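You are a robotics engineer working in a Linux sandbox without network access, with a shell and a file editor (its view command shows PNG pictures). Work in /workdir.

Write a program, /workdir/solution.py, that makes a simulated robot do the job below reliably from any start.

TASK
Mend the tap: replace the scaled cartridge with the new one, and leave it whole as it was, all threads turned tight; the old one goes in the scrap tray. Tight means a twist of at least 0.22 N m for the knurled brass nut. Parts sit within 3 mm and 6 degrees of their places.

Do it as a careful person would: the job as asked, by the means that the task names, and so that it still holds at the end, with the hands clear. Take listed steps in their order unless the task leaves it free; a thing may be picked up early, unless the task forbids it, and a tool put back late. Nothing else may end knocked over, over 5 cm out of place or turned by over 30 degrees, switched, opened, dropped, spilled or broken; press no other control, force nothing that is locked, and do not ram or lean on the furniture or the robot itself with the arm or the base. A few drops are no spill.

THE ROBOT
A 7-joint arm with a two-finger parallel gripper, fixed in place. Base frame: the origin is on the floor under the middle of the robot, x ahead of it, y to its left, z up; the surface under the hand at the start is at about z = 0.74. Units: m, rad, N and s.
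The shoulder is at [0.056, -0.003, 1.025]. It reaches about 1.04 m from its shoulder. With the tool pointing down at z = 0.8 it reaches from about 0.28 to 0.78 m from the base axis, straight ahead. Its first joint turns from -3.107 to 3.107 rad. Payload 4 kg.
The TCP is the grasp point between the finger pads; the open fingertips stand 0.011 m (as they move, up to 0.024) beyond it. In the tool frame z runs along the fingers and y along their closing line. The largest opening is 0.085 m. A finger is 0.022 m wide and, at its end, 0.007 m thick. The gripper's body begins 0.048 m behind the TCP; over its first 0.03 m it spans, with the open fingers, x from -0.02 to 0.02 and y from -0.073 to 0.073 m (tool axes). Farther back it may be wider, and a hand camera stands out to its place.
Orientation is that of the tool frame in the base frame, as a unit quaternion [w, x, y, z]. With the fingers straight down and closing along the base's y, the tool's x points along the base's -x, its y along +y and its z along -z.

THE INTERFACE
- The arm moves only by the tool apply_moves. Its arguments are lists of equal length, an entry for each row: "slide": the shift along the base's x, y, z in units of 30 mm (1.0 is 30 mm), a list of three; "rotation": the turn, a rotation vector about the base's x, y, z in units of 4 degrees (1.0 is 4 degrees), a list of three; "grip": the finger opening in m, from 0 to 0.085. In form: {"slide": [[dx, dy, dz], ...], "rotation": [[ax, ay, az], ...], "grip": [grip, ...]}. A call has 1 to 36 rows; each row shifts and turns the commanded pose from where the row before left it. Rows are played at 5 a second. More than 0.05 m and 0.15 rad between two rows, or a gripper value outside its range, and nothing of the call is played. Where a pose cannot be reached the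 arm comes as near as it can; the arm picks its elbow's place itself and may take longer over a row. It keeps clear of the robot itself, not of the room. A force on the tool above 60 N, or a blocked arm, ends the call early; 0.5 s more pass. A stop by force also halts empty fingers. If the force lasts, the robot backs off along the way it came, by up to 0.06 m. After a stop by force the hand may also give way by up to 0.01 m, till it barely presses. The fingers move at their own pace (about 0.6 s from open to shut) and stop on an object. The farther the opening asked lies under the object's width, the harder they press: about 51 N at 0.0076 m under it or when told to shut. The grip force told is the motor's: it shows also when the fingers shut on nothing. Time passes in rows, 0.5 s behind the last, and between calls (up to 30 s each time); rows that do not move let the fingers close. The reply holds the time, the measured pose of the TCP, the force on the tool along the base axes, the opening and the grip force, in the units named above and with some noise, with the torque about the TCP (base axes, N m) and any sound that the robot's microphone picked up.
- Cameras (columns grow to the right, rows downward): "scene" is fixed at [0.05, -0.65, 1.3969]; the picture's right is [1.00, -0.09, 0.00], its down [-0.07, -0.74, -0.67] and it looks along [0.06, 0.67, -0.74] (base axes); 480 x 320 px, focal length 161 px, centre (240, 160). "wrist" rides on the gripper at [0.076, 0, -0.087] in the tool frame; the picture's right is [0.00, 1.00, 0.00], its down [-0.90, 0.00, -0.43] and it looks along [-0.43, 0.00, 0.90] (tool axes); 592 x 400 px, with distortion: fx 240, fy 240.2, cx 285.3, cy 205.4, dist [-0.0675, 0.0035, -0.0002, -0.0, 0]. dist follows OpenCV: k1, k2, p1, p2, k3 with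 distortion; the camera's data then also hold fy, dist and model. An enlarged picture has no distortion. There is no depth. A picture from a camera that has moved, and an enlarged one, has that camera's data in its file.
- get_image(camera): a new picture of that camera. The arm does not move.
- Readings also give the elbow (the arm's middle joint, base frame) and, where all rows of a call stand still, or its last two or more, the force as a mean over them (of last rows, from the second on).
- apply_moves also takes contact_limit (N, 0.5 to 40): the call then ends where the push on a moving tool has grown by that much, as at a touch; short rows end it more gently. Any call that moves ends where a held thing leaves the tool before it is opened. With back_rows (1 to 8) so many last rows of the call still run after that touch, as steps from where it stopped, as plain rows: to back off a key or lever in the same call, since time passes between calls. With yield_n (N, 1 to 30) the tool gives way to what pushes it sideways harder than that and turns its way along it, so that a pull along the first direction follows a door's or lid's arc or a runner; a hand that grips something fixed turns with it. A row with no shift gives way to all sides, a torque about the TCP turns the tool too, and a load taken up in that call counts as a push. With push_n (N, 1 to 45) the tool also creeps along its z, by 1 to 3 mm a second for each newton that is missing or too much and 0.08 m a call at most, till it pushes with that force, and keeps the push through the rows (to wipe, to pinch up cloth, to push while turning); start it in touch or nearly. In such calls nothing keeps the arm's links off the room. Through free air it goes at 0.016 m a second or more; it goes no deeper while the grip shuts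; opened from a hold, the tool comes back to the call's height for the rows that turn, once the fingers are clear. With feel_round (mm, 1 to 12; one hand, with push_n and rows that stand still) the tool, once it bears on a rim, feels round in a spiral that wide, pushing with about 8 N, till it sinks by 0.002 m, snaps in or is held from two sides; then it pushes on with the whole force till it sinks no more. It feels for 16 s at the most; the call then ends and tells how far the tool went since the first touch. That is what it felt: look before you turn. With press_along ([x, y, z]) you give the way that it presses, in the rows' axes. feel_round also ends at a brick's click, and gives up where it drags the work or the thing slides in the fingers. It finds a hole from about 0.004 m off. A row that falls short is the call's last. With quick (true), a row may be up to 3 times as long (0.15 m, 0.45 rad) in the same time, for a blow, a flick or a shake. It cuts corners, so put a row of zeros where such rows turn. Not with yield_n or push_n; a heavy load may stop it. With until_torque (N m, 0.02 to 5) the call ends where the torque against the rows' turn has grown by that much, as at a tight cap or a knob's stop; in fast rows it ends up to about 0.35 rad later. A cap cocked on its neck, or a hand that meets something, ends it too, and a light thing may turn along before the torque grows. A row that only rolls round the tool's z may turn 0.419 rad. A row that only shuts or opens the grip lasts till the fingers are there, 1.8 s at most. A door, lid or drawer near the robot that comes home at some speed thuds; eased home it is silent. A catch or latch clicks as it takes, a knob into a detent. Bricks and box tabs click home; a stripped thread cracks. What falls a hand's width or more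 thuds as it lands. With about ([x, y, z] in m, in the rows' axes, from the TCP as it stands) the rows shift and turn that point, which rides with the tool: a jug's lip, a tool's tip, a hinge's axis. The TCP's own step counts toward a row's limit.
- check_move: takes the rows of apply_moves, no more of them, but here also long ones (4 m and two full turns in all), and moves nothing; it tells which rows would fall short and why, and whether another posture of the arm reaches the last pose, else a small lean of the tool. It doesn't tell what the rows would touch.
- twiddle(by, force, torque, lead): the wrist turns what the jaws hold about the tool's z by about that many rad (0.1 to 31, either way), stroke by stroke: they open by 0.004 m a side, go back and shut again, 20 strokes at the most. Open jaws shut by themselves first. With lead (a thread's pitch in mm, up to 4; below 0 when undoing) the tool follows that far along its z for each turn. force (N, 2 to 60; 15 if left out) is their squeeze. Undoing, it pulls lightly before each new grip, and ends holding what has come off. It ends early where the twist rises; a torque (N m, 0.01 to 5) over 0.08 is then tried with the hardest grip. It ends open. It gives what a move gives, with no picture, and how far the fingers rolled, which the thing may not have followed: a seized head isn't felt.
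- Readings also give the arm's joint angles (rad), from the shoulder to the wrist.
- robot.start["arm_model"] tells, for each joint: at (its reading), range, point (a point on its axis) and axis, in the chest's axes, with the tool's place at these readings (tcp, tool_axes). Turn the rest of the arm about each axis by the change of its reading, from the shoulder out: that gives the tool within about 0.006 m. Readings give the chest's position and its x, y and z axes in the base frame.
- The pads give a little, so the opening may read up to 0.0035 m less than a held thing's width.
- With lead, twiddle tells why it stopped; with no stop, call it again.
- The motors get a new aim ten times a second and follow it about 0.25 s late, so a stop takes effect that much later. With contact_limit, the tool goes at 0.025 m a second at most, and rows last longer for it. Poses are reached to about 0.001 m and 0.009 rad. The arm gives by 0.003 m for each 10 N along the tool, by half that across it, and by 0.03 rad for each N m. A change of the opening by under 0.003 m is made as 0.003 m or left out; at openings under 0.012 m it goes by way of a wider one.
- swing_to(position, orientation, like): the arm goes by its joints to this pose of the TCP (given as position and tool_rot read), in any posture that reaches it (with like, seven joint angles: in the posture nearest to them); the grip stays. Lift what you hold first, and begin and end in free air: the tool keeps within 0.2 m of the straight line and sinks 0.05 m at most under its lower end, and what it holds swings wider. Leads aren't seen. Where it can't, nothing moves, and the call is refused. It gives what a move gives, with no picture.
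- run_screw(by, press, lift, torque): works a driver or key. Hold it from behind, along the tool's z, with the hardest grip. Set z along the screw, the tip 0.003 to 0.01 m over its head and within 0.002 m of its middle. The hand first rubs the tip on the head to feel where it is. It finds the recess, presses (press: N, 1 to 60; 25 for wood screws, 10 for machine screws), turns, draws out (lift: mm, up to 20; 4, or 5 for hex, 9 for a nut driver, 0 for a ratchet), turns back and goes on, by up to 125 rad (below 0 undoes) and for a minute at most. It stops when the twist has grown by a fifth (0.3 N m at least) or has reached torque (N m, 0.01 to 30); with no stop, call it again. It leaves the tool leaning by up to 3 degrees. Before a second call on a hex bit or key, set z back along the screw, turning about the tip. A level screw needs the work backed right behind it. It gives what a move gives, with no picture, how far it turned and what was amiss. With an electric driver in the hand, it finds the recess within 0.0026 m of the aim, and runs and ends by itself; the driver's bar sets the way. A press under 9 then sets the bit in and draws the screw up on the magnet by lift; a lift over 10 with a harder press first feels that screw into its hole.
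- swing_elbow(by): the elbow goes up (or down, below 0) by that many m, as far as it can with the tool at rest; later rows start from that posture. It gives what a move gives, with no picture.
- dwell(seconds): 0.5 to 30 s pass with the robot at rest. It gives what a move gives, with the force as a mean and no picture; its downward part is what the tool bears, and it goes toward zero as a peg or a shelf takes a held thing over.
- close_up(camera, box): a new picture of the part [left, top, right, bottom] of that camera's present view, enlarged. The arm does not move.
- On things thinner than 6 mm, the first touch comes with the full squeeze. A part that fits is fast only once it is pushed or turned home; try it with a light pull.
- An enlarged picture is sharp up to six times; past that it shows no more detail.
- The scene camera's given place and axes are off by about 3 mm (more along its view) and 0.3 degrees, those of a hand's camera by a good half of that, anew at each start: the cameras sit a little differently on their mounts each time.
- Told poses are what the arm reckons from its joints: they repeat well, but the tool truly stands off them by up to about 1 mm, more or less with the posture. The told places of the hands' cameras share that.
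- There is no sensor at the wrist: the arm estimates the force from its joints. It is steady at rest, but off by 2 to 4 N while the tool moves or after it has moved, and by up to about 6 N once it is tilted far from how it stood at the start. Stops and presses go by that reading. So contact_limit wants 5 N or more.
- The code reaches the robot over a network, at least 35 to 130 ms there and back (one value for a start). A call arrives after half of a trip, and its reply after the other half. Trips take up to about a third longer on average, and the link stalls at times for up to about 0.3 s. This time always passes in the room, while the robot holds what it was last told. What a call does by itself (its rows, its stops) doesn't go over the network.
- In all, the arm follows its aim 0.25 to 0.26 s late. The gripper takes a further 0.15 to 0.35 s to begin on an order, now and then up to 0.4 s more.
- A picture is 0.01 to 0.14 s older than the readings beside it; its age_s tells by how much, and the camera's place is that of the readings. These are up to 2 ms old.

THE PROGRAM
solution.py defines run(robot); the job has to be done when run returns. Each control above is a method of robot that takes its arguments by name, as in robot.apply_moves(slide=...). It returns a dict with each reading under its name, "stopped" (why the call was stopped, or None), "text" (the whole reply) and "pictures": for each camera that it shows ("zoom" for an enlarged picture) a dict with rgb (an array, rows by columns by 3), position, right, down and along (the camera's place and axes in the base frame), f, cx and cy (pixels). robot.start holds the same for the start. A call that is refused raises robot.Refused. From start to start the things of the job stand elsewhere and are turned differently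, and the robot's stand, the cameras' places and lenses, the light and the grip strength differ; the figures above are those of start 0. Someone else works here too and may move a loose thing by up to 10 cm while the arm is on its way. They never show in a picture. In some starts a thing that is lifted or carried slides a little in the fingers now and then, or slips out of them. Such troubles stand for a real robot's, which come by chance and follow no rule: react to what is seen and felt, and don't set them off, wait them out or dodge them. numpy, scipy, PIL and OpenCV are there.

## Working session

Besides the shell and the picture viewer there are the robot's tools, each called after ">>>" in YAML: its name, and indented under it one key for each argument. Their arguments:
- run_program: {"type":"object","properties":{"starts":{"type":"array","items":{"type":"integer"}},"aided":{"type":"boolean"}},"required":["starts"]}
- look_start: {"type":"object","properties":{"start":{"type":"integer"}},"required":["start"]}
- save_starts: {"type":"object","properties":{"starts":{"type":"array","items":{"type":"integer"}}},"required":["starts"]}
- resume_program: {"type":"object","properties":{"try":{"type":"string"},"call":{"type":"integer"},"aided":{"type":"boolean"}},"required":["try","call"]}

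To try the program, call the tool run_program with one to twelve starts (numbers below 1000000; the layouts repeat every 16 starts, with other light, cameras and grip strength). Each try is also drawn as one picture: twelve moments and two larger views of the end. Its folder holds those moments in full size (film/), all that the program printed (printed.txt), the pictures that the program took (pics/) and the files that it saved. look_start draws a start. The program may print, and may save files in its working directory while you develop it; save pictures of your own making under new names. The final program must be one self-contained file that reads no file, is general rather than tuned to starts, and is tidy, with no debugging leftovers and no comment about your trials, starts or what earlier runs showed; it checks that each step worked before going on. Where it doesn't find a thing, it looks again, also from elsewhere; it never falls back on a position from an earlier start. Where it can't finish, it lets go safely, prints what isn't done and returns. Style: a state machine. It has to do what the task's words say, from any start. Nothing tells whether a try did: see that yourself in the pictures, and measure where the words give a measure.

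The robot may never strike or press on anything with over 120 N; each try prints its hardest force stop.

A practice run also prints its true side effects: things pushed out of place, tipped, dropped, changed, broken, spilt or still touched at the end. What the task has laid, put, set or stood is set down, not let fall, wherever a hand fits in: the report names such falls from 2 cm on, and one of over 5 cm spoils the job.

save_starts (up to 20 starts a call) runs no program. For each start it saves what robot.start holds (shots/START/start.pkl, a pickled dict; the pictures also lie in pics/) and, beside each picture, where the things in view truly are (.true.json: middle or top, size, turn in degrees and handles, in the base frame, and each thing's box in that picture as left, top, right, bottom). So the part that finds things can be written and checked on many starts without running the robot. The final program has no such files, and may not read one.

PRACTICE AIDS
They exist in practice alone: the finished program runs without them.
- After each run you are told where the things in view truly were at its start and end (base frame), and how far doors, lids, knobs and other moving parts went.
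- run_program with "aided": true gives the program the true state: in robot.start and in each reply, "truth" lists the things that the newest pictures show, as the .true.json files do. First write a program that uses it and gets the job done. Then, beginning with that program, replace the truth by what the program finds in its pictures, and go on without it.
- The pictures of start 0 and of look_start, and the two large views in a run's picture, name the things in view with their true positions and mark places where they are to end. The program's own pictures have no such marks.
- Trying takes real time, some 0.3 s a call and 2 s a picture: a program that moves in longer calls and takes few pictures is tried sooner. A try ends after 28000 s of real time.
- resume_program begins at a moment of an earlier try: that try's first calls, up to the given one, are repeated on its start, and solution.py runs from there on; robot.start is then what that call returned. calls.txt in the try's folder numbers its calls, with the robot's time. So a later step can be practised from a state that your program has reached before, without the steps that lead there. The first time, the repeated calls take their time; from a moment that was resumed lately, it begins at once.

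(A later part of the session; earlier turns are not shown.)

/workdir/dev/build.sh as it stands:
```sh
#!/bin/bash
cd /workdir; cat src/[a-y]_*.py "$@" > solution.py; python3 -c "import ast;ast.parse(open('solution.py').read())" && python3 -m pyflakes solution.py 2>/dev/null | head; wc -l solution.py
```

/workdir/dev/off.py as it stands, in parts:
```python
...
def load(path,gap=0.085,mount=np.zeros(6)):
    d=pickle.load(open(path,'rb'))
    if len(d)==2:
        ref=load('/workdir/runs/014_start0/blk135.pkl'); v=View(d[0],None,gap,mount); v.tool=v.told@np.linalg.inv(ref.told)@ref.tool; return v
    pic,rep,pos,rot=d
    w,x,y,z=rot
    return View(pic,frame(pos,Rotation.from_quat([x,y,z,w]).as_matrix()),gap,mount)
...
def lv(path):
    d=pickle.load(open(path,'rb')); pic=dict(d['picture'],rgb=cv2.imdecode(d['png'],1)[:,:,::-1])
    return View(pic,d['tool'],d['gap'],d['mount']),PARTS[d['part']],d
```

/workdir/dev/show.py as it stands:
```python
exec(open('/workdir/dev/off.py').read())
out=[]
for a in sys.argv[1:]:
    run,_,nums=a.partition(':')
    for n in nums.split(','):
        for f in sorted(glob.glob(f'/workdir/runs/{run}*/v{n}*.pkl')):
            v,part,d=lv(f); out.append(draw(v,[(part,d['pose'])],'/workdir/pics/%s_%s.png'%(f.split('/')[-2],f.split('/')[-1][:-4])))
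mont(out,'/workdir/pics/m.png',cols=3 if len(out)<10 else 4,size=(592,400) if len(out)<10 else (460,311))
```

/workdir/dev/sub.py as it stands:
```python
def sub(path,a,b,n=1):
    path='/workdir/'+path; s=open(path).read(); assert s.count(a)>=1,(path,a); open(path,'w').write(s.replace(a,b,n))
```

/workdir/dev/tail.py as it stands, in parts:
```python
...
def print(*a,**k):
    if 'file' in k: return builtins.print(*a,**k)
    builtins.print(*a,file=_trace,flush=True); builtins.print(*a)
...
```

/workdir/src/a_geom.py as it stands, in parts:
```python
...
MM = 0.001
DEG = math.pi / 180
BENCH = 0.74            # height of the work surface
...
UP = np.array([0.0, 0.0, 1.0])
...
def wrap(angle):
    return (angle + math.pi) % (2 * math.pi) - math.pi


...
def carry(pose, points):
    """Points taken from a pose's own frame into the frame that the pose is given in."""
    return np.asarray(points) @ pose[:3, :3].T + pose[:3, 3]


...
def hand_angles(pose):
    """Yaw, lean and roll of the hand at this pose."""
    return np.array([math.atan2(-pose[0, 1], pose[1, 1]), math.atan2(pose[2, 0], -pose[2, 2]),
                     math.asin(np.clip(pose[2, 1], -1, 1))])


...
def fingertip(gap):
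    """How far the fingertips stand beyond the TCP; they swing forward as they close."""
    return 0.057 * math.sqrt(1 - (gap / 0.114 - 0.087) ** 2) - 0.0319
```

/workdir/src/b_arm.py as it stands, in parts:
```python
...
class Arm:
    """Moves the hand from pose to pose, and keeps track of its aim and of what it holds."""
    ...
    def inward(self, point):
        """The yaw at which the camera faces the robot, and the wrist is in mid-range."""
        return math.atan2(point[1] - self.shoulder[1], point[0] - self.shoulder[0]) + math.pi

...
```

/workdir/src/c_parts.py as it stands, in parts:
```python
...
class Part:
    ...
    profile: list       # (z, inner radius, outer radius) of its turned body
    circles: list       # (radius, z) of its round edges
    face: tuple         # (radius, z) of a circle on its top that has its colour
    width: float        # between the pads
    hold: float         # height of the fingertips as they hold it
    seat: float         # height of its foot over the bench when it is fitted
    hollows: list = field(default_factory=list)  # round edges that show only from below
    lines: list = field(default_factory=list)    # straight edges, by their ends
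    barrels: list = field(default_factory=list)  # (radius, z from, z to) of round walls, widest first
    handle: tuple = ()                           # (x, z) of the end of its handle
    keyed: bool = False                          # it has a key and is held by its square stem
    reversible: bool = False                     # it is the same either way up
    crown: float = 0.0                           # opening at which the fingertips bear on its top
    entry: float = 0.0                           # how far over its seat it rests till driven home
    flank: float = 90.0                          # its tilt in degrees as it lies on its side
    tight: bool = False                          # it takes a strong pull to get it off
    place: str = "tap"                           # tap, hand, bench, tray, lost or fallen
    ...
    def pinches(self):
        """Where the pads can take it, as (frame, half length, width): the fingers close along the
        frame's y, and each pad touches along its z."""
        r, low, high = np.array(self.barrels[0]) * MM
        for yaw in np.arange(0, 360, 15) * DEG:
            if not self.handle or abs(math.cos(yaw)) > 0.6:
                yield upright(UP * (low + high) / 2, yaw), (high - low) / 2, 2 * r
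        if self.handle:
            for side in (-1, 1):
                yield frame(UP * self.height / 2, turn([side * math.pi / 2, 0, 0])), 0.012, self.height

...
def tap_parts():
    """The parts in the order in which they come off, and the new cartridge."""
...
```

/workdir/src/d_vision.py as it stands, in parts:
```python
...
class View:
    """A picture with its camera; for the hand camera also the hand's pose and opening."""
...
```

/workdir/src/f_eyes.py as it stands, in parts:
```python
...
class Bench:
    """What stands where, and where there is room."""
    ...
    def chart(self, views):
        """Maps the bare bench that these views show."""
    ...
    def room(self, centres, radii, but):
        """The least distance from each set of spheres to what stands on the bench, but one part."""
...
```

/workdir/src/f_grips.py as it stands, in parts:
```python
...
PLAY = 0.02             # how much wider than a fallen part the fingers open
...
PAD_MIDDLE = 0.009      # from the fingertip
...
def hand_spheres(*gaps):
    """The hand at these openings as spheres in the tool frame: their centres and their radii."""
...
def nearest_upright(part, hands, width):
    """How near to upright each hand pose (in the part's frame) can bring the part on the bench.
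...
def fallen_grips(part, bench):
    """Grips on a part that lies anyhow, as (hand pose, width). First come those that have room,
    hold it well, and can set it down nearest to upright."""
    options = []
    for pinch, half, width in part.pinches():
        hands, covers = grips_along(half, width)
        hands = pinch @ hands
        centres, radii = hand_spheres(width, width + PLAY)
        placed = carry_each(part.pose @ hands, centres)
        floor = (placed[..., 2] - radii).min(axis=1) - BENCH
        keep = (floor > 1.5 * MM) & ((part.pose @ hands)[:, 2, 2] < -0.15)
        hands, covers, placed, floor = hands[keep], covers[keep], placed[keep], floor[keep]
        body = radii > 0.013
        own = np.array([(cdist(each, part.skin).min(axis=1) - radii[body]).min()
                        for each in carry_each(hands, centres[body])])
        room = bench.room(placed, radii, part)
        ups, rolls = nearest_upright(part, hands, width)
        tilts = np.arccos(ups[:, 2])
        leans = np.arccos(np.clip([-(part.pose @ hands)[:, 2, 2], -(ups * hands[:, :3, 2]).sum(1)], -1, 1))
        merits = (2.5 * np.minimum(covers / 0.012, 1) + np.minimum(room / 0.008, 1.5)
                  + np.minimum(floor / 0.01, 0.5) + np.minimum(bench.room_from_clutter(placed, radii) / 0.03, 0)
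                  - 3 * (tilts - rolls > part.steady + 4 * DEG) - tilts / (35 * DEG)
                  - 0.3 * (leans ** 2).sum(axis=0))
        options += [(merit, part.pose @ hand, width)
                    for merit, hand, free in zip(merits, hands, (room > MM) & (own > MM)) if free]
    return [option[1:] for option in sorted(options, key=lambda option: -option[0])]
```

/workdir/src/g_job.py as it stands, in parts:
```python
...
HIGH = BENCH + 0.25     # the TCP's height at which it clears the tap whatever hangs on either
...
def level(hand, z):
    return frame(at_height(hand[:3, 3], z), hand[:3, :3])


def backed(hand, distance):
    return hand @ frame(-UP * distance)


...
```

>>> resume_program:
  try: "033_start0"
  call: 139
  aided: true

```text
start 0: the program ran to its end; ended at 423 s after 84 calls; force stops 0; side effects: none; picture: runs/036_start0/film.png
truly, at the start (base frame, m): new cartridge middle [0.323, -0.442, 0.779], turned 59.0 degrees; chrome dome middle [0.453, -0.452, 0.848], turned -135.0 degrees; tap lever middle [0.429, -0.429, 0.886], turned -135.0 degrees; scrap tray top [0.264, -0.582, 0.744], turned -135.0 degrees
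truly, at the end (base frame, m): new cartridge middle [0.323, -0.442, 0.779], turned 59.0 degrees; red limit ring middle [0.453, -0.452, 0.863], turned -135.0 degrees; knurled brass nut middle [0.453, -0.452, 0.841], turned -135.0 degrees; chrome dome middle [0.218, -0.419, 0.759], turned 20.0 degrees; tap lever middle [0.511, -0.268, 0.757], turned -120.0 degrees; scaled cartridge middle [0.454, -0.454, 0.847], turned -135.0 degrees; scrap tray top [0.264, -0.582, 0.744], turned -135.0 degrees; scrap tray middle [0.264, -0.582, 0.755], turned -135.0 degrees
    v03_fallen_dome near [ 427. -320.  765.] (426.5 -320.7 778.7) y77.1 t179.6 0.77 T(427 -320 740) y58 t180
    grasp True w 54.0 gap 53.2 twist -32 lean 35 roll 1 pinch [1. 1. 6.]
    set down #27 (380.2 -284.7 773.6) y170.2 t111.0 r 0.43 twist 90 lean -34 roll -0
    release T(371 -296 724) y-154 t111
    grasp True w 54.0 gap 53.9 twist -90 lean -34 roll -14 pinch [-1. -1. 14.]
    set down #57 (220.2 -412.7 742.8) y-128.7 t6.0 r 0.44 twist -45 lean 69 roll 0
    release T(218 -418 739) y-70 t6
    v13_fallen_dome near [ 220. -415.  765.] (217.4 -419.2 739.1) y0.0 t0.2 0.73 T(218 -419 740) y-70 t0
END 423s 82 calls; steps left 0
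```

```bash
cd /workdir && sed -n 1,32p runs/032_start3/trace.txt | cut -c1-150; grep -n "nut" runs/030_start5/trace.txt | head; grep -n "lever" runs/032_start9/trace.txt | cut -c1-150
```

```text
PLAN {('dome', 'tap'): 25, ('limit ring', 'tap'): 13, ('lever', 'bench'): 8}
survey lever #0 0s
measure_tap lever #6 12s
    tap (381.9 -453.2 740.0) y134.7 t0.0 mount [-0.4 -2.   2.9] [-0.    0.06  0.46]
map_bench lever #18 33s
    v03_fallen_new near [ 548. -398.  765.] (552.4 -394.1 739.7) y-0.0 t0.1 0.60 T(554 -393 740) y7 t0
    v04_stand_new (552.2 -394.1 740.4) y6.6 t0.0 0.88 T(554 -393 740) y7 t0
    tray (198.9 -576.9 744.0) y45.0 t0.0
grip_fitted lever #40 71s
     #51 heard: pop Fz -0.8
park lever #52 88s
    set down (517.9 -285.2 740.0) y148.1 t0.0 r 0.54 twist 0 lean 42 roll 0
     #54 heard: thud Fz 1.6
INJECT ('lever', 'bench') [ 511. -281.  924.]
lever, park: injected slip
recover lever #55 91s
locate lever #59 101s
    v07_fallen_lever near [ 558. -443.  765.] (560.9 -439.1 751.2) y106.4 t13.8 0.31 T(587 -375 731) y-227 t175
    v10_fallen_lever near [ 560. -341.  765.] (562.7 -351.4 761.5) y-47.9 t169.6 0.53 T(587 -375 731) y-227 t175
take_fallen lever #84 145s
    grasp True w 47.0 gap 47.5 twist -58 lean 71 roll -8 pinch [-0.  2. -3.]
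stand_up lever #93 172s
    set down (405.9 -301.2 778.0) y167.4 t57.0 r 0.46 twist 90 lean -58 roll -0
lever, stand_up: it has not come down where it should
recover lever #100 191s
stand_up lever #102 197s
    set down (133.9 -445.2 778.0) y172.9 t57.0 r 0.45 twist 135 lean -58 roll -0
lever, stand_up: it has not come down where it should
recover lever #108 211s
stand_up lever #110 216s
    set down (453.9 -189.2 778.0) y-147.2 t57.0 r 0.44 twist 120 lean -58 roll -0
lever, stand_up: it has not come down where it should
47:grip_fitted nut #132 246s
48:unscrew nut #137 254s
51:    v05_held_nut (454.0 -452.6 898.9) y135.2 t0.4 d 0.3 -0.3 0.7 0.68 T(453 -452 898) y-41 t1
56:recover nut #148 414s
61:recover nut #152 418s
62:DROPPED nut far [{'name': 'knurled brass nut', 'centre': [0.55, -0.221, 0.749], 'size': [0.049, 0.049, 0.018], 'yaw': 83.0, 'tilt': 180, 'foot_top_z': [0.74, 0.758]}]
1:PLAN {('old cartridge', 'tray'): 21, ('lever', 'tap'): 25, ('nut', 'bench'): 6}
2:survey lever #0 0s
3:measure_tap lever #6 15s
5:map_bench lever #18 36s
9:grip_fitted lever #44 80s
11:park lever #57 99s
107:locate lever #399 945s
108:    v38_stand_lever (474.1 -373.8 740.1) y139.2 t0.0 0.68 T(450 -352 740) y-222 t0
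109:pick lever #403 950s
110:    v39_held_lever (473.8 -374.0 760.5) y138.1 t0.1 d -0.3 0.3 0.1 0.66 T(451 -352 760) y-221 t0
111:fit lever #412 963s
112:    v40_held_lever (451.6 -525.0 901.0) y134.8 t0.2 d 0.2 0.3 0.0 0.67 T(430 -501 900) y-225 t0
113:INJECT ('lever', 'tap') [ 452. -523.  915.]
114:lever, fit: injected slip
115:recover lever #418 973s
116:locate lever #422 980s
117:    v43_fallen_lever near [ 489. -422.  765.] (503.6 -403.3 763.9) y151.3 t172.4 0.66 T(475 -387 731) y-28 t175
118:    v46_fallen_lever near [ 502. -403.  753.] (503.7 -403.3 763.3) y151.7 t172.5 0.66 T(475 -387 731) y-28 t175
119:take_fallen lever #447 1023s
121:stand_up lever #456 1051s
124:locate lever #469 1088s
125:    v51_fallen_lever near [ 155. -448.  765.] (168.8 -426.9 748.8) y47.0 t6.3 0.50 T(195 -399 740) y48 t0
126:    v54_fallen_lever near [ 169. -426.  760.] (171.7 -426.6 741.0) y48.0 t4.4 0.52 T(195 -399 740) y48 t0
127:    v55_stand_lever (171.1 -425.2 740.0) y48.6 t0.0 0.60 T(195 -399 740) y48 t0
128:pick lever #491 1118s
129:    v56_held_lever (171.6 -422.6 759.8) y47.4 t0.2 d -0.1 0.4 -0.3 0.60 T(195 -399 760) y47 t0
130:fit lever #500 1131s
131:    v57_held_lever (450.8 -521.3 900.9) y134.6 t0.2 d -0.6 0.1 0.1 0.69 T(429 -498 901) y-225 t0
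132:press_home lever #508 1146s
```

```bash
cd /workdir && sed -i '/^RES=/d' dev/res.py && cat > dev/r1.py <<'EOF'
RES=dict(start=3,mount=[-0.4,-2,2.9,0,0.06,0.46],tap=[381.9,-453.2,134.7],tray=[198.9,-576.9,45],parts=dict(new=('bench',552.2,-394.1,6.6),lever=('lost',560,-350,0)),steps=(0,1))
EOF
dev/build.sh dev/tail.py dev/res.py dev/r1.py; sed -n 55,62p runs/032_start3/calls.txt
```

```text
1956 solution.py
55 91.4 s apply_moves
56 92.3 s apply_moves
57 93.9 s apply_moves
58 95.9 s apply_moves
59 101.2 s swing_to
60 102.2 s apply_moves
61 105.3 s apply_moves
62 105.4 s get_image
```

>>> resume_program:
  try: "032_start3"
  call: 60
  aided: true

```text
start 3: the program ran to its end; ended at 217 s after 59 calls; force stops 0; side effects: none; picture: runs/037_start3/film.png
truly, at the start (base frame, m): new cartridge middle [0.554, -0.393, 0.779], turned -83.0 degrees; chrome dome middle [0.382, -0.452, 0.848], turned -135.0 degrees; tap lever middle [0.358, -0.429, 0.886], turned -135.0 degrees; scrap tray top [0.193, -0.582, 0.744], turned -135.0 degrees
truly, at the end (base frame, m): new cartridge middle [0.557, -0.44, 0.779], turned -134.0 degrees; red limit ring middle [0.382, -0.452, 0.863], turned -135.0 degrees; knurled brass nut middle [0.382, -0.452, 0.841], turned -135.0 degrees; chrome dome middle [0.382, -0.452, 0.848], turned -135.0 degrees; tap lever middle [0.424, -0.277, 0.757], turned -79.0 degrees; scaled cartridge middle [0.383, -0.454, 0.847], turned -135.0 degrees; scrap tray top [0.193, -0.582, 0.744], turned -135.0 degrees
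truly, parts that move: plumbing tool box lid turns from 0 (shut) to 105 (open) degrees: -0 at the start, -0 to -0 on the way, -0 at the end
    v03_fallen_lever near [ 560. -350.  765.] (562.6 -351.5 761.8) y-48.3 t169.7 0.57 T(587 -375 731) y-227 t175
    grasp True w 47.0 gap 47.5 twist -43 lean 72 roll -8 pinch [-0. -1. -1.]
    set down #27 (437.9 -285.2 793.7) y166.4 t63.0 r 0.47 twist 75 lean -52 roll 0
    release T(416 -277 712) y-173 t30
END 217s 57 calls; steps left 0
```

```bash
cd /workdir && cat runs/037_start3/trace.txt | cut -c1-150; grep -E "^(2[5-9]|3[0-9]|4[0-9]|5[0-9]) " runs/037_start3/log.txt | cut -c1-150
```

```text
locate lever #6 114s
    v03_fallen_lever near [ 560. -350.  765.] (562.6 -351.5 761.8) y-48.3 t169.7 0.57 T(587 -375 731) y-227 t175
take_fallen lever #17 131s
    grasp True w 47.0 gap 47.5 twist -43 lean 72 roll -8 pinch [-0. -1. -1.]
stand_up lever #26 158s
    set down #27 (437.9 -285.2 793.7) y166.4 t63.0 r 0.47 twist 75 lean -52 roll 0
    release T(416 -277 712) y-173 t30
locate lever #42 197s
    v08_fallen_lever near [ 452. -274.  765.] (455.8 -270.6 740.9) y-169.7 t2.5 0.39 T(424 -277 740) y-169 t0
    v09_stand_lever (456.5 -272.5 740.0) y-170.2 t0.0 0.58 T(424 -277 740) y-169 t0
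withdraw  #55 214s
END 217s 57 calls; steps left 0
26 apply_moves  d 0.0 0.0 224.7 p 559.3 -338.3 992.4 F -3.6 1.6 0.6 M 0.41 0.14 0.25 g 47.5 35N j3 1.41
28 apply_moves  d -112.6 62.4 0.0 p 448.1 -277.0 993.3 F -3.2 -1.0 -0.8 M -0.03 -0.44 0.21 g 47.5 35N j3 -0.28
29 apply_moves  d -1.3 -0.2 -3.3 p 446.5 -277.4 989.2 F -3.1 0.6 0.0 M -0.19 -0.34 0.48 g 47.2 35N j3 -0.28
30 apply_moves  d 0.0 0.0 -153.2 p 446.6 -277.1 836.0 F -2.7 -0.5 -0.1 M -0.08 -0.32 0.37 g 47.2 35N j3 -0.26
31 apply_moves  d 0.0 0.0 -15.0 p 446.4 -277.3 821.4 F -2.3 -1.3 -0.4 M 0.05 -0.29 0.35 g 47.2 34N j3 -0.25
32 apply_moves {'contact_limit': 6} d 0.0 0.0 -53.7 p 446.4 -277.0 768.2 F -2.4 0.3 2.7 M -0.26 0.15 0.43 g 46.1 39N j3 -0.23
33 apply_moves  d 4.0 3.0 -0.1 p 450.6 -274.5 767.2 F -3.0 -0.5 0.8 M -0.26 -0.17 0.31 g 46.1 39N j3 -0.23
34 apply_moves  d 3.9 3.1 0.2 p 454.1 -270.8 767.5 F -2.7 -1.0 0.4 M -0.23 -0.16 0.25 g 46.1 39N j3 -0.23
35 apply_moves  d 4.2 2.8 0.1 p 458.0 -268.2 767.2 F -2.7 -1.1 0.7 M -0.17 -0.26 0.13 g 46.1 38N j3 -0.23
36 apply_moves  d 2.8 1.9 0.5 p 461.3 -266.3 767.6 F -2.3 -0.4 -0.8 M -0.22 -0.28 0.11 g 46.1 39N j3 -0.23
37 apply_moves  d -0.4 0.1 -1.2 p 461.3 -266.4 767.1 F -1.8 -0.1 0.9 M -0.26 -0.08 0.21 g 46.1 39N j3 -0.23
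39 apply_moves  d 0.0 0.0 0.0 p 460.5 -266.3 766.6 F -2.5 0.3 1.1 M -0.14 -0.34 0.29 g 57.6 0N j3 -0.26
40 apply_moves  d 62.1 48.5 61.6 p 523.8 -217.0 827.7 F -1.2 0.5 0.9 M -0.34 -0.19 0.09 g 57.6 0N j3 -0.26
41 apply_moves  d 0.0 0.0 160.8 p 523.3 -216.8 989.3 F -1.5 1.1 0.2 M -0.41 -0.15 0.29 g 57.6 0N j3 -0.11
42 swing_to {'position': [0.5127491048614433, -0.21186152534408093, 1.01], 'orientation': [np.float64(0.0), np.float64(0.9761399002506983), np.float64
43 apply_moves  d 0.0 0.0 0.0 p 512.6 -212.1 1009.6 F 0.0 -0.4 0.5 M 0.02 0.09 -0.13 g 72.4 0N j3 0.10
44 apply_moves  d -75.8 46.2 -19.5 p 436.9 -165.3 990.4 F 0.3 -0.9 0.1 M 0.08 -0.07 -0.03 g 72.4 0N j3 0.13
45 dwell {'seconds': 0.6} d 0.0 0.0 0.0 p 437.1 -165.6 990.1 F 0.1 -1.0 0.0 M 0.08 -0.06 -0.03 g 72.4 0N j3 0.13
47 apply_moves  d -45.9 -65.5 0.0 p 390.6 -230.7 990.8 F 0.3 -0.8 0.0 M 0.18 0.1 -0.06 g 72.4 0N j3 0.17
48 dwell {'seconds': 0.6} d 0.0 0.0 0.0 p 391.1 -230.4 990.9 F 0.3 -0.6 0.0 M 0.16 0.09 -0.06 g 72.4 0N j3 0.17
50 apply_moves  d -45.9 -65.5 0.0 p 345.3 -296.1 990.6 F 1.3 0.3 0.8 M -0.01 0.32 -0.05 g 72.4 0N j3 0.23
51 dwell {'seconds': 0.6} d 0.0 0.0 0.0 p 345.2 -295.8 990.6 F 1.0 0.3 0.6 M -0.03 0.24 -0.03 g 72.4 0N j3 0.23
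53 apply_moves  d 48.9 68.7 0.0 p 394.6 -227.2 990.3 F 0.2 -0.7 -0.8 M -0.08 -0.13 0.0 g 72.4 0N j3 0.17
54 dwell {'seconds': 0.6} d 0.0 0.0 0.0 p 394.5 -227.4 990.3 F 0.3 -0.9 -0.9 M -0.05 -0.11 0.0 g 72.4 0N j3 0.17
56 apply_moves  d 0.0 0.0 0.0 p 394.4 -227.4 990.3 F 0.3 -1.0 -0.8 M -0.04 -0.11 0.0 g 85.3 0N j3 0.17
57 apply_moves  d 13.3 -7.7 50.0 p 407.4 -235.5 1040.7 F -0.1 -0.9 0.3 M -0.06 -0.02 -0.16 g 85.3 0N j3 0.18
```

```bash
cd /workdir && grep -v "_fallen_lever" runs/033_start3/trace.txt | sed -n 1,62p | cut -c1-130; grep -v "_fallen_lever" runs/033_start8/trace.txt | sed -n 1,56p | cut -c1-130
```

```text
PLAN {('old cartridge', 'tray'): 15, ('dome', 'tap'): 6, ('lever', 'bench'): 4}
survey lever #0 0s
measure_tap lever #6 13s
    tap (381.9 -453.2 740.0) y135.1 t0.0 mount [-0.3 -1.8  3.1] [0.02 0.13 0.16]
map_bench lever #18 34s
    v03_fallen_new near [ 548. -396.  765.] (552.5 -393.7 739.8) y0.0 t0.3 0.70 T(554 -393 740) y7 t0
    v04_stand_new (552.6 -394.0 740.3) y6.9 t0.0 0.90 T(554 -393 740) y7 t0
    tray (199.9 -577.9 744.0) y45.0 t0.0
grip_fitted lever #40 73s
     #51 heard: pop Fz -0.6
park lever #52 90s
    set down #53 (517.9 -285.2 740.0) y148.1 t0.0 r 0.54 twist 0 lean 42 roll -0
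     #54 heard: thud Fz 2.2
INJECT ('lever', 'bench') [ 443. -364.  924.]
lever, park: injected slip
recover lever #55 93s
locate lever #59 103s
    v44_stand_lever (631.4 -122.3 740.0) y119.6 t0.0 0.62 T(615 -92 740) y-240 t0
grip_fitted dome #188 342s
     #198 heard: pop Fz 2.2
park dome #199 363s
    set down #200 (613.9 -237.2 740.0) y166.7 t0.0 r 0.60 twist 0 lean 42 roll 0
grip_fitted limit ring #207 379s
     #209 out of reach, approached as far as the arm can: row 1 Fz 0.5
    v45_held_limit (382.0 -453.8 898.4) y135.1 t0.2 d 0.7 -0.1 -0.1 0.77 T(381 -453 898) y-225 t0
park limit ring #218 396s
    set down #219 (389.9 -285.2 740.0) y148.9 t0.0 r 0.44 twist 0 lean 0 roll 0
    v46_held_limit (389.4 -285.4 775.4) y148.8 t0.2 d 0.4 0.6 -0.1 0.81 T(388 -284 775) y-211 t0
grip_fitted nut #228 413s
unscrew nut #234 421s
    tap (382.7 -453.8 740.0) y135.1 t0.0
    v47_held_nut (382.1 -452.5 897.9) y135.1 t0.5 d 1.3 -0.1 1.2 0.75 T(382 -452 898) y-223 t0
park nut #243 574s
    set down #244 (197.9 -413.2 740.0) y-61.8 t0.0 r 0.44 twist 0 lean 0 roll -0
    v48_held_nut (197.2 -413.0 775.4) y-61.3 t0.1 d 0.5 0.4 -0.4 0.74 T(197 -412 775) y-60 t0
grip_fitted old cartridge #253 594s
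scrap old cartridge #268 616s
    set down #270 (192.9 -581.9 744.0) y-77.0 t0.0 r 0.60 twist 0 lean 42 roll 0
     #272 heard: thud Fz 1.2
INJECT ('old cartridge', 'tray') [ 191. -572.  892.]
old cartridge, scrap: injected slip
recover old cartridge #273 624s
locate old cartridge #277 634s
    v51_fallen_old near [ 193. -584.  765.] (191.2 -583.2 742.7) y-0.0 t0.2 0.62 T(192 -584 744) y-76 t0
    v52_stand_old (191.3 -583.3 740.4) y91.1 t0.0 0.39 T(192 -584 744) y-76 t0
locate new cartridge #290 651s
    v53_stand_new (552.4 -394.1 740.4) y7.0 t0.0 0.88 T(554 -393 740) y7 t0
pick new cartridge #294 656s
    v54_held_new (551.9 -393.8 760.2) y6.8 t0.7 d -0.6 0.2 0.7 0.82 T(553 -393 760) y7 t1
fit new cartridge #303 667s
    v55_held_new (383.0 -452.9 851.5) y-44.8 t0.3 d 0.2 -0.1 -0.1 0.73 T(384 -453 852) y-45 t0
press_home new cartridge #329 699s
locate nut #341 716s
    v56_stand_nut (196.7 -411.5 740.2) y-0.0 t0.0 0.77 T(197 -411 740) y-60 t0
pick nut #345 721s
    v57_held_nut (197.0 -412.2 759.6) y-0.0 t0.2 d -0.2 0.1 -0.0 0.76 T(197 -411 759) y-60 t0
fit nut #354 732s
    v58_held_nut (382.5 -453.9 900.0) y17.0 t0.1 d -0.0 -0.1 -0.0 0.72 T(382 -453 899) y-43 t0
screw_on nut #363 750s
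     #369 stopped: the twist at the wrist rose to the torque asked for Fz 0.8
press_home nut #369 864s
locate limit ring #375 874s
PLAN {('old cartridge', 'tray'): 17, ('nut', 'bench'): 20, ('dome', 'tap'): 11}
survey lever #0 0s
measure_tap lever #7 14s
    tap (452.3 -522.4 740.0) y135.1 t0.0 mount [ 0.8  0.2 -3. ] [-0.05 -0.03 -0.07]
map_bench lever #19 35s
    v03_fallen_new near [ 588. -343.  765.] (590.5 -340.6 740.0) y-0.0 t0.0 0.75 T(591 -340 740) y73 t0
    v04_stand_new (590.7 -340.4 740.4) y72.3 t0.0 0.91 T(591 -340 740) y73 t0
    tray (270.0 -647.9 744.0) y45.0 t0.0
grip_fitted lever #41 76s
     #54 heard: pop Fz -1.1
park lever #55 95s
    set down #56 (476.3 -370.4 740.0) y138.3 t0.0 r 0.56 twist 0 lean 42 roll 0
grip_fitted dome #63 110s
     #70 heard: pop Fz -2.5
park dome #71 124s
    set down #72 (268.3 -498.4 740.0) y120.9 t0.0 r 0.54 twist 0 lean 42 roll 0
grip_fitted limit ring #79 138s
     #81 out of reach, approached as far as the arm can: row 1 Fz -1.2
    v05_held_limit (451.4 -522.8 898.5) y135.1 t0.1 d 0.4 -0.0 0.0 0.76 T(452 -523 898) y-225 t0
park limit ring #90 155s
    set down #91 (284.3 -386.4 740.0) y128.5 t0.0 r 0.45 twist 0 lean 0 roll 0
    v06_held_limit (283.5 -386.9 775.7) y128.5 t0.2 d -0.1 0.1 -0.2 0.78 T(284 -388 775) y-231 t0
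grip_fitted nut #100 172s
unscrew nut #106 180s
     #110 stopped: the twist at the wrist rose to the torque asked for Fz -2.2
    tap (452.0 -522.5 740.0) y135.1 t0.0
    v07_held_nut (452.5 -522.3 898.6) y135.1 t0.5 d 0.0 0.0 0.8 0.68 T(453 -523 898) y-55 t0
park nut #115 338s
    set down #116 (524.3 -258.4 740.0) y158.2 t0.0 r 0.53 twist 0 lean 0 roll -0
     #118 heard: thud Fz 0.3
INJECT ('nut', 'bench') [ 525. -259.  855.]
nut, park: injected slip
recover nut #119 345s
locate nut #123 351s
    v10_fallen_nut near [ 525. -258.  765.] (543.1 -263.3 740.6) y-166.3 t0.8 0.75 T(543 -264 740) y-33 t0
    v11_stand_nut (543.0 -263.4 740.3) y-0.0 t0.0 0.81 T(543 -264 740) y-33 t0
grip_fitted old cartridge #136 369s
scrap old cartridge #151 392s
    set down #153 (263.0 -651.9 744.0) y-72.7 t0.0 r 0.68 twist 0 lean 42 roll -0
INJECT ('old cartridge', 'tray') [ 260. -643.  892.]
old cartridge, scrap: injected slip
recover old cartridge #156 400s
locate old cartridge #160 410s
    v14_fallen_old near [ 265. -651.  765.] (321.2 -643.7 767.7) y17.8 t101.7 0.36 T(325 -645 741) y-44 t77
    v17_fallen_old near [ 314. -651.  765.] (288.1 -653.3 760.3) y17.7 t77.3 0.54 T(325 -645 741) y-44 t77
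locate new cartridge #185 456s
    v18_stand_new (590.4 -340.5 740.3) y72.5 t0.0 0.72 T(591 -340 740) y73 t0
pick new cartridge #189 468s
    v19_held_new (588.5 -340.5 760.6) y73.1 t0.1 d -0.3 0.1 0.0 0.78 T(589 -339 760) y73 t1
fit new cartridge #198 481s
    v20_held_new (450.4 -520.5 851.7) y-45.0 t0.2 d -0.9 -0.2 -0.1 0.77 T(452 -522 851) y-45 t1
press_home new cartridge #224 515s
locate nut #237 534s
    v21_stand_nut (542.7 -263.1 740.2) y0.0 t0.0 0.75 T(543 -264 740) y-33 t0
pick nut #241 539s
    v22_held_nut (542.8 -261.7 760.6) y0.0 t0.0 d -0.2 -0.5 0.1 0.74 T(543 -263 760) y-34 t0
```

```bash
cd /workdir && cat > dev/r1.py <<'EOF'
RES=dict(start=3,mount=[-0.3,-1.8,3.1,0.02,0.13,0.16],tap=[382.7,-453.8,135.1],tray=[192.9,-581.9,45],parts=dict(new=('bench',552.2,-394.1,6.6),lever=('bench',631.4,-122.3,119.6),dome=('bench',613.9,-237.2,0),ring=('bench',389.9,-285.2,0),nut=('bench',197.9,-413.2,0),old=('lost',191,-583,0)),steps=(4,5))
EOF
dev/build.sh dev/tail.py dev/res.py dev/r1.py; sed -n 274,280p runs/033_start3/calls.txt
```

```text
1956 solution.py
274 624.5 s apply_moves
275 626.1 s apply_moves
276 629.0 s apply_moves
277 633.7 s swing_to
278 634.6 s apply_moves
279 636.1 s apply_moves
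280 637.2 s dwell
```

>>> resume_program:
  try: "033_start3"
  call: 277
  aided: true

```text
start 3: the program ran to its end; ended at 704 s after 46 calls; force stops 0; side effects: none; picture: runs/038_start3/film.png
truly, at the start (base frame, m): new cartridge middle [0.554, -0.393, 0.779], turned -83.0 degrees; chrome dome middle [0.382, -0.452, 0.848], turned -135.0 degrees; tap lever middle [0.358, -0.429, 0.886], turned -135.0 degrees; scrap tray top [0.193, -0.582, 0.744], turned -135.0 degrees
truly, at the end (base frame, m): new cartridge middle [0.554, -0.393, 0.779], turned -83.0 degrees; red limit ring middle [0.389, -0.284, 0.745], turned -121.0 degrees; knurled brass nut middle [0.197, -0.411, 0.749], turned 30.0 degrees; chrome dome middle [0.612, -0.237, 0.759], turned -104.0 degrees; tap lever middle [0.615, -0.092, 0.757], turned -150.0 degrees; scaled cartridge middle [0.192, -0.582, 0.783], turned 103.0 degrees; scrap tray top [0.193, -0.582, 0.744], turned -135.0 degrees; scrap tray middle [0.193, -0.582, 0.755], turned -135.0 degrees
truly, parts that move: plumbing tool box lid turns from 0 (shut) to 105 (open) degrees: -0 at the start, -0 to -0 on the way, -0 at the end
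    v03_fallen_old near [ 191. -583.  765.] (191.2 -583.6 743.5) y-154.3 t0.4 0.61 T(192 -584 744) y-76 t0
END 704s 44 calls; steps left 0
```

```bash
cd /workdir && cat runs/038_start3/trace.txt | cut -c1-150
```

```text
locate old cartridge #6 647s
    v03_fallen_old near [ 191. -583.  765.] (191.2 -583.6 743.5) y-154.3 t0.4 0.61 T(192 -584 744) y-76 t0
    v04_stand_old (191.3 -582.7 740.2) y91.0 t0.0 0.50 T(192 -584 744) y-76 t0
pick old cartridge #19 666s
    v05_held_old (190.4 -582.2 763.2) y91.2 t1.1 d 0.1 0.4 -4.0 0.69 T(191 -583 763) y269 t0
scrap old cartridge #28 678s
    set down #31 (193.4 -583.4 744.0) y13.3 t0.0 r 0.60 twist 0 lean 1 roll -0
    v06_held_old (194.2 -583.1 778.8) y13.3 t0.1 d 0.4 -0.1 -0.1 0.60 T(193 -582 779) y192 t1
withdraw  #42 699s
END 704s 44 calls; steps left 0
```

```bash
cd /workdir && cat > dev/r1.py <<'EOF'
RES=dict(start=8,mount=[0.8,0.2,-3,-0.05,-0.03,-0.07],tap=[452.0,-522.5,135.1],tray=[263,-651.9,45],parts=dict(new=('bench',590.7,-340.4,72.3),lever=('bench',476.3,-370.4,138.3),dome=('bench',268.3,-498.4,0),ring=('bench',284.3,-386.4,0),nut=('bench',543,-263.4,0),old=('lost',265,-651,0)),steps=(4,5))
EOF
dev/build.sh dev/tail.py dev/res.py dev/r1.py
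```

```text
1956 solution.py
```

>>> resume_program:
  try: "033_start8"
  call: 160
  aided: true

```text
start 8: the program ran to its end; ended at 582 s after 117 calls; force stops 0; side effects: wt worn was dropped, not set down; picture: runs/039_start8/film.png
truly, at the start (base frame, m): new cartridge middle [0.591, -0.34, 0.779], turned -17.0 degrees; chrome dome middle [0.453, -0.523, 0.848], turned -135.0 degrees; tap lever middle [0.429, -0.5, 0.886], turned -135.0 degrees; scrap tray top [0.264, -0.653, 0.744], turned -135.0 degrees
truly, at the end (base frame, m): new cartridge middle [0.591, -0.34, 0.779], turned -17.0 degrees; red limit ring middle [0.285, -0.387, 0.745], turned -141.0 degrees; knurled brass nut middle [0.543, -0.264, 0.749], turned 57.0 degrees; chrome dome middle [0.271, -0.499, 0.759], turned -149.0 degrees; tap lever middle [0.454, -0.349, 0.757], turned -131.0 degrees; scaled cartridge middle [0.325, -0.645, 0.769], turned -134.0 degrees; scrap tray top [0.266, -0.652, 0.744], turned -135.0 degrees; scrap tray middle [0.266, -0.652, 0.755], turned -135.0 degrees
    v06_fallen_old near [ 303. -650.  767.] (288.1 -653.3 760.4) y17.6 t77.5 0.54 T(325 -645 741) y-44 t77
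old cartridge, take_fallen: the hand cannot get at it
    v09_fallen_old near [ 288. -653.  765.] (287.9 -653.3 760.3) y16.6 t77.9 0.54 T(325 -645 741) y-44 t77
    v12_fallen_old near [ 325. -643.  768.] (288.1 -653.3 760.1) y17.7 t77.4 0.56 T(325 -645 741) y-44 t77
old cartridge, take_fallen: the hand cannot get at it
    v15_fallen_old near [ 288. -653.  765.] (288.0 -653.4 760.3) y17.8 t78.2 0.52 T(325 -645 741) y-44 t77
    v18_fallen_old near [ 325. -643.  768.] (288.1 -653.3 760.0) y17.7 t77.4 0.56 T(325 -645 741) y-44 t77
old cartridge, take_fallen: the hand cannot get at it
    v21_fallen_old near [ 288. -653.  765.] (288.0 -653.5 760.6) y16.7 t78.0 0.56 T(325 -645 741) y-44 t77
    v24_fallen_old near [ 325. -643.  769.] (288.1 -653.4 760.2) y19.0 t77.4 0.54 T(325 -645 741) y-44 t77
old cartridge, take_fallen: the hand cannot get at it
    v27_fallen_old near [ 288. -653.  765.] (287.9 -653.5 760.4) y16.6 t77.8 0.56 T(325 -645 741) y-44 t77
    v30_fallen_old near [ 324. -643.  769.] (288.3 -653.4 760.5) y17.7 t77.1 0.53 T(325 -645 741) y-44 t77
END 582s 115 calls; steps left 0
```

```bash
cd /workdir && cat runs/039_start8/trace.txt | cut -c1-150
```

```text
locate old cartridge #6 424s
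    v03_fallen_old near [ 265. -651.  765.] (339.7 -636.7 768.9) y20.7 t92.5 0.27 T(325 -645 741) y-44 t77
    v06_fallen_old near [ 303. -650.  767.] (288.1 -653.3 760.4) y17.6 t77.5 0.54 T(325 -645 741) y-44 t77
take_fallen old cartridge #25 448s
old cartridge, take_fallen: the hand cannot get at it
recover old cartridge #25 448s
locate old cartridge #28 458s
    v09_fallen_old near [ 288. -653.  765.] (287.9 -653.3 760.3) y16.6 t77.9 0.54 T(325 -645 741) y-44 t77
    v12_fallen_old near [ 325. -643.  768.] (288.1 -653.3 760.1) y17.7 t77.4 0.56 T(325 -645 741) y-44 t77
take_fallen old cartridge #47 481s
old cartridge, take_fallen: the hand cannot get at it
recover old cartridge #47 481s
locate old cartridge #50 490s
    v15_fallen_old near [ 288. -653.  765.] (288.0 -653.4 760.3) y17.8 t78.2 0.52 T(325 -645 741) y-44 t77
    v18_fallen_old near [ 325. -643.  768.] (288.1 -653.3 760.0) y17.7 t77.4 0.56 T(325 -645 741) y-44 t77
take_fallen old cartridge #69 511s
old cartridge, take_fallen: the hand cannot get at it
recover old cartridge #69 511s
locate old cartridge #72 521s
    v21_fallen_old near [ 288. -653.  765.] (288.0 -653.5 760.6) y16.7 t78.0 0.56 T(325 -645 741) y-44 t77
    v24_fallen_old near [ 325. -643.  769.] (288.1 -653.4 760.2) y19.0 t77.4 0.54 T(325 -645 741) y-44 t77
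take_fallen old cartridge #91 542s
old cartridge, take_fallen: the hand cannot get at it
recover old cartridge #91 542s
locate old cartridge #94 551s
    v27_fallen_old near [ 288. -653.  765.] (287.9 -653.5 760.4) y16.6 t77.8 0.56 T(325 -645 741) y-44 t77
    v30_fallen_old near [ 324. -643.  769.] (288.3 -653.4 760.5) y17.7 t77.1 0.53 T(325 -645 741) y-44 t77
withdraw  #113 573s
END 582s 115 calls; steps left 0
```

```bash
cd /workdir && python3 - <<'EOF'
exec(open('dev/sub.py').read())
sub('src/c_parts.py','''        r, low, high = np.array(self.barrels[0]) * MM
        for yaw in np.arange(0, 360, 15) * DEG:
''','''        for (r, low, high), yaw in itertools.product(np.array(self.barrels) * MM,
                                                     np.arange(0, 360, 15) * DEG):
''')
sub('src/c_parts.py','of round walls, widest first','of its round walls')
EOF
cat > dev/t17.py <<'EOF'
exec(open('/workdir/dev/off.py').read())
import types
st=pickle.load(open('shots/8/start.pkl','rb')); arm=Arm(types.SimpleNamespace(start=st))
v,part,d=lv('runs/039_start8/v30_fallen_old.pkl')
parts=tap_parts(); b=Bench(parts,arm); b.tap,b.tray=d['extra']['tap'],d['extra']['tray']; b.chart([View(st['pictures']['wrist'],arm.pose,arm.gap),v]); b.clear[:]=0.2
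part=parts[4]
for p in parts[:5]: p.place='lost'
pose=part.pose=d['pose']; t0=time.time(); G=fallen_grips(part,b); print(len(G),time.time()-t0)
ok=[(k,h,w) for k,(h,w) in enumerate(G[:3000]) if all(map(arm.reaches,[level(backed(h,.04),HIGH),backed(h,.04),h,level(h,HIGH)]))]
print(len(ok),{w for h,w in G})
for k,h,w in ok[:6]:
    (up,),(roll,)=nearest_upright(part,(np.linalg.inv(pose)@h)[None],w); a=hand_angles(h); loc=np.linalg.inv(pose)@h
    c,r=hand_spheres(w,w+PLAY)
    print('k',k,'w %.0f twist %.0f lean %.0f roll %.0f'%(w*1e3,wrap(a[0]-arm.inward(h[:3,3]))/DEG,a[1]/DEG,a[2]/DEG),'-> tilt %.0f roll %.0f lean %.0f'%(math.acos(up[2])/DEG,roll/DEG,math.acos(min(1,-up@loc[:3,2]))/DEG),'pinch',np.round(carry(loc,UP*(fingertip(w)-PAD_MIDDLE))*1e3),'room %.0f floor %.1f'%(b.room(carry(h,c),r,part)*1e3,((carry(h,c)[:,2]-r).min()-BENCH)*1e3))
EOF
python3 dev/t17.py; python3 dev/t12.py | grep old; python3 dev/show.py 039_start8:28,29,30
```

```text
2311 3.163745403289795
680 {np.float64(0.011)}
k 16 w 11 twist 77 lean -22 roll 14 -> tilt 0 roll 0 lean 55 pinch [-0. -0. 77.] room 8 floor 21.0
k 17 w 11 twist -103 lean 22 roll -14 -> tilt 0 roll 0 lean 55 pinch [-0. -0. 77.] room 8 floor 21.0
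k 45 w 11 twist 73 lean -20 roll 29 -> tilt 0 roll 0 lean 55 pinch [-0. -0. 77.] room 7 floor 16.9
k 46 w 11 twist -107 lean 20 roll -29 -> tilt 0 roll 0 lean 55 pinch [-0. -0. 77.] room 7 floor 16.9
k 50 w 11 twist -103 lean 27 roll -14 -> tilt 0 roll 0 lean 50 pinch [-0. -0. 77.] room 8 floor 20.4
k 51 w 11 twist 77 lean -27 roll 14 -> tilt 0 roll 0 lean 50 pinch [-0. -0. 77.] room 8 floor 20.4
030_start0/old_ t83 r0.64 5530 k 237 w 11 twist -1 lean 7 roll 0 -> tilt 0 roll 0 lean 90 pinch [ 0. -0. 62.] room 69 clut 60 floor 13.1 2.6s
030_start5/old_ t91 r0.65 1486 k 33 w 11 twist -0 lean 9 roll -0 -> tilt 9 roll 0 lean 91 pinch [ 0. -0. 70.] room 48 clut -3 floor 5.7 2.4s
```

View /workdir/pics/m.png

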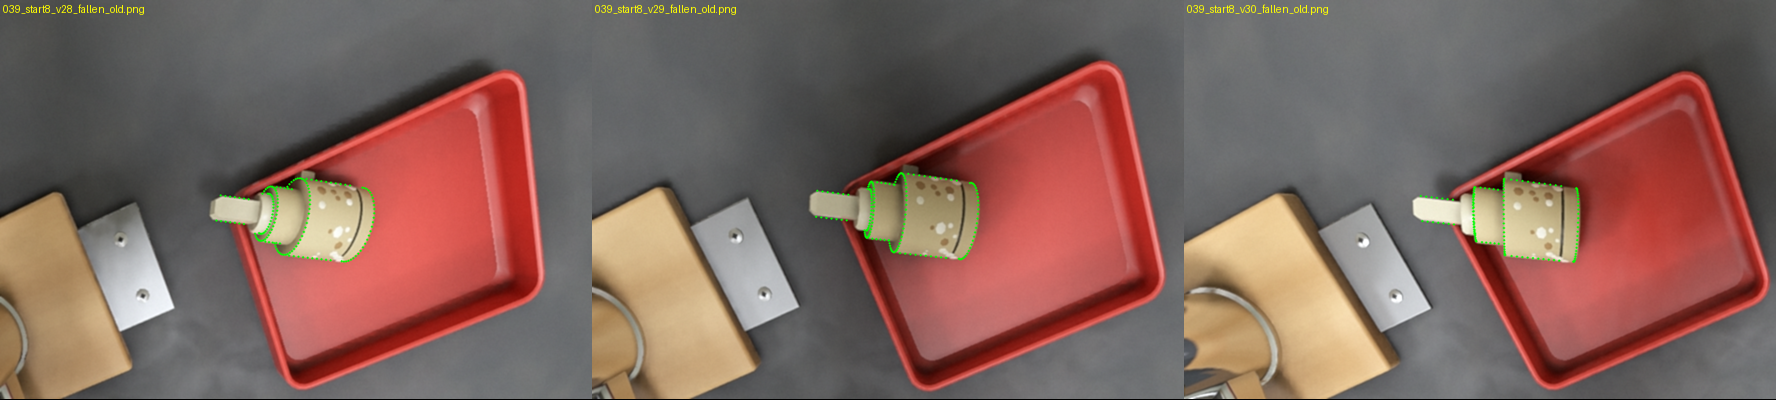

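```bash
cd /workdir && python3 - <<'EOF'
exec(open('dev/sub.py').read())
sub('src/f_grips.py','merits = (2.5 * np.minimum(covers / 0.012, 1) +','merits = (2.5 * np.minimum(covers / 0.012, 1) + width / 0.03 +')
EOF
python3 dev/t12.py | cut -c1-140;  dev/build.sh dev/tail.py dev/res.py dev/r1.py
```

```text
023_start2/ t115 r0.51 211 k 145 w 47 twist -14 lean 4 roll -35 -> tilt 90 roll 54 lean 35 pinch [-0.  0. -6.] room 13 clut 188 floor 2.1 0.
030_start0/lever_ t173 r0.48 1905 k 70 w 47 twist 8 lean -27 roll -0 -> tilt 87 roll 51 lean 73 pinch [0. 0. 5.] room 43 clut 138 floor 4.9 
030_start0/limit_ t1 r0.61 68 k 0 w 28 twist 40 lean -11 roll -0 -> tilt 6 roll 0 lean 4 pinch [ 0. -0. 12.] room 2 clut 131 floor 17.7 1.1s
030_start0/old_ t83 r0.64 5530 k 52 w 35 twist -1 lean -3 roll 0 -> tilt 12 roll 0 lean 68 pinch [ 0. -0. 13.] room 21 clut 79 floor 7.7 2.6
030_start2/dome_ t180 r0.69 6490 k 0 w 54 twist 99 lean -35 roll 0 -> tilt 111 roll 0 lean 34 pinch [ 0. -0.  5.] room 34 clut 11 floor 18.8
030_start2/nut_ t1 r0.48 1012 k 0 w 49 twist -2 lean 4 roll 0 -> tilt 0 roll 0 lean 5 pinch [-0.  0. 13.] room 159 clut 174 floor 3.1 0.8s
030_start3/dome_ t180 r0.44 2188 k 0 w 54 twist 109 lean 35 roll 0 -> tilt 111 roll 0 lean 34 pinch [ 0. -0.  5.] room 14 clut 126 floor 19.
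030_start3/lever_ t174 r0.52 986 k 0 w 47 twist -78 lean -35 roll 4 -> tilt 78 roll 42 lean 72 pinch [0. 0. 3.] room 11 clut 56 floor 5.3 0.
030_start5/dome_ t180 r0.69 3212 k 135 w 54 twist 34 lean 5 roll 0 -> tilt 111 roll 0 lean 64 pinch [-0. -0.  5.] room 12 clut 23 floor 22.3
030_start5/nut_ t179 r0.54 2218 k 0 w 49 twist 122 lean -51 roll -0 -> tilt 60 roll 0 lean 70 pinch [-0. -0.  1.] room 116 clut 2 floor 2.7 
030_start5/old_ t91 r0.65 1486 k 45 w 25 twist -0 lean 4 roll -0 -> tilt 12 roll 0 lean 83 pinch [ 0. -0. 40.] room 31 clut -4 floor 7.2 2.4
030_start8/dome_ t180 r0.49 3616 k 48 w 54 twist 141 lean -35 roll -0 -> tilt 111 roll 0 lean 34 pinch [-0.  0.  5.] room 34 clut 233 floor 
030_start8/lever_ t174 r0.55 955 k 0 w 47 twist 125 lean 10 roll -4 -> tilt 90 roll 54 lean 85 pinch [ 0. -0.  1.] room 9 clut 172 floor 9.5
1956 solution.py
```

>>> resume_program:
  try: "033_start8"
  call: 160
  aided: true

```text
start 8: the program ran to its end; ended at 563 s after 85 calls; force stops 0; side effects: none; picture: runs/040_start8/film.png
truly, at the start (base frame, m): new cartridge middle [0.591, -0.34, 0.779], turned -17.0 degrees; chrome dome middle [0.453, -0.523, 0.848], turned -135.0 degrees; tap lever middle [0.429, -0.5, 0.886], turned -135.0 degrees; scrap tray top [0.264, -0.653, 0.744], turned -135.0 degrees
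truly, at the end (base frame, m): new cartridge middle [0.591, -0.34, 0.779], turned -17.0 degrees; red limit ring middle [0.285, -0.387, 0.745], turned -141.0 degrees; knurled brass nut middle [0.543, -0.264, 0.749], turned 57.0 degrees; chrome dome middle [0.271, -0.499, 0.759], turned -149.0 degrees; tap lever middle [0.454, -0.349, 0.757], turned -131.0 degrees; scaled cartridge middle [0.268, -0.652, 0.783], turned -162.0 degrees; scrap tray top [0.266, -0.652, 0.744], turned -135.0 degrees; scrap tray middle [0.266, -0.652, 0.755], turned -135.0 degrees
    v06_fallen_old near [ 305. -649.  782.] (288.0 -653.4 760.3) y17.4 t77.7 0.53 T(325 -645 741) y-44 t77
    grasp True w 11.0 gap 9.4 twist 77 lean -22 roll 14 pinch [-0.  0. 79.]
    set down #35 (364.0 -386.5 740.0) y-82.1 t0.0 r 0.49 twist -45 lean 55 roll 0
    release T(366 -384 740) y172 t0
    v11_fallen_old near [ 368. -387.  765.] (367.7 -383.8 739.3) y-0.0 t0.4 0.66 T(366 -384 740) y172 t0
END 563s 83 calls; steps left 0
```

```bash
cd /workdir && cat runs/040_start8/trace.txt | cut -c1-150
```

```text
locate old cartridge #6 424s
    v03_fallen_old near [ 265. -651.  765.] (310.5 -647.8 820.2) y25.7 t172.3 0.31 T(325 -645 741) y-44 t77
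    v06_fallen_old near [ 305. -649.  782.] (288.0 -653.4 760.3) y17.4 t77.7 0.53 T(325 -645 741) y-44 t77
take_fallen old cartridge #25 448s
    grasp True w 11.0 gap 9.4 twist 77 lean -22 roll 14 pinch [-0.  0. 79.]
stand_up old cartridge #34 476s
    set down #35 (364.0 -386.5 740.0) y-82.1 t0.0 r 0.49 twist -45 lean 55 roll 0
    release T(366 -384 740) y172 t0
locate old cartridge #45 505s
    v11_fallen_old near [ 368. -387.  765.] (367.7 -383.8 739.3) y-0.0 t0.4 0.66 T(366 -384 740) y172 t0
    v12_stand_old (367.7 -383.6 740.3) y172.8 t0.0 0.97 T(366 -384 740) y172 t0
pick old cartridge #58 521s
    v13_held_old (367.7 -383.5 761.0) y172.5 t0.7 d -0.3 -0.4 -0.9 0.79 T(366 -383 760) y172 t0
scrap old cartridge #67 535s
    set down #70 (266.5 -651.4 744.0) y-72.6 t0.0 r 0.68 twist 0 lean 0 roll 0
    v14_held_old (266.3 -649.7 778.0) y-72.9 t0.4 d -1.0 0.2 -0.1 0.71 T(267 -652 777) y-72 t1
withdraw  #81 558s
END 563s 83 calls; steps left 0
```

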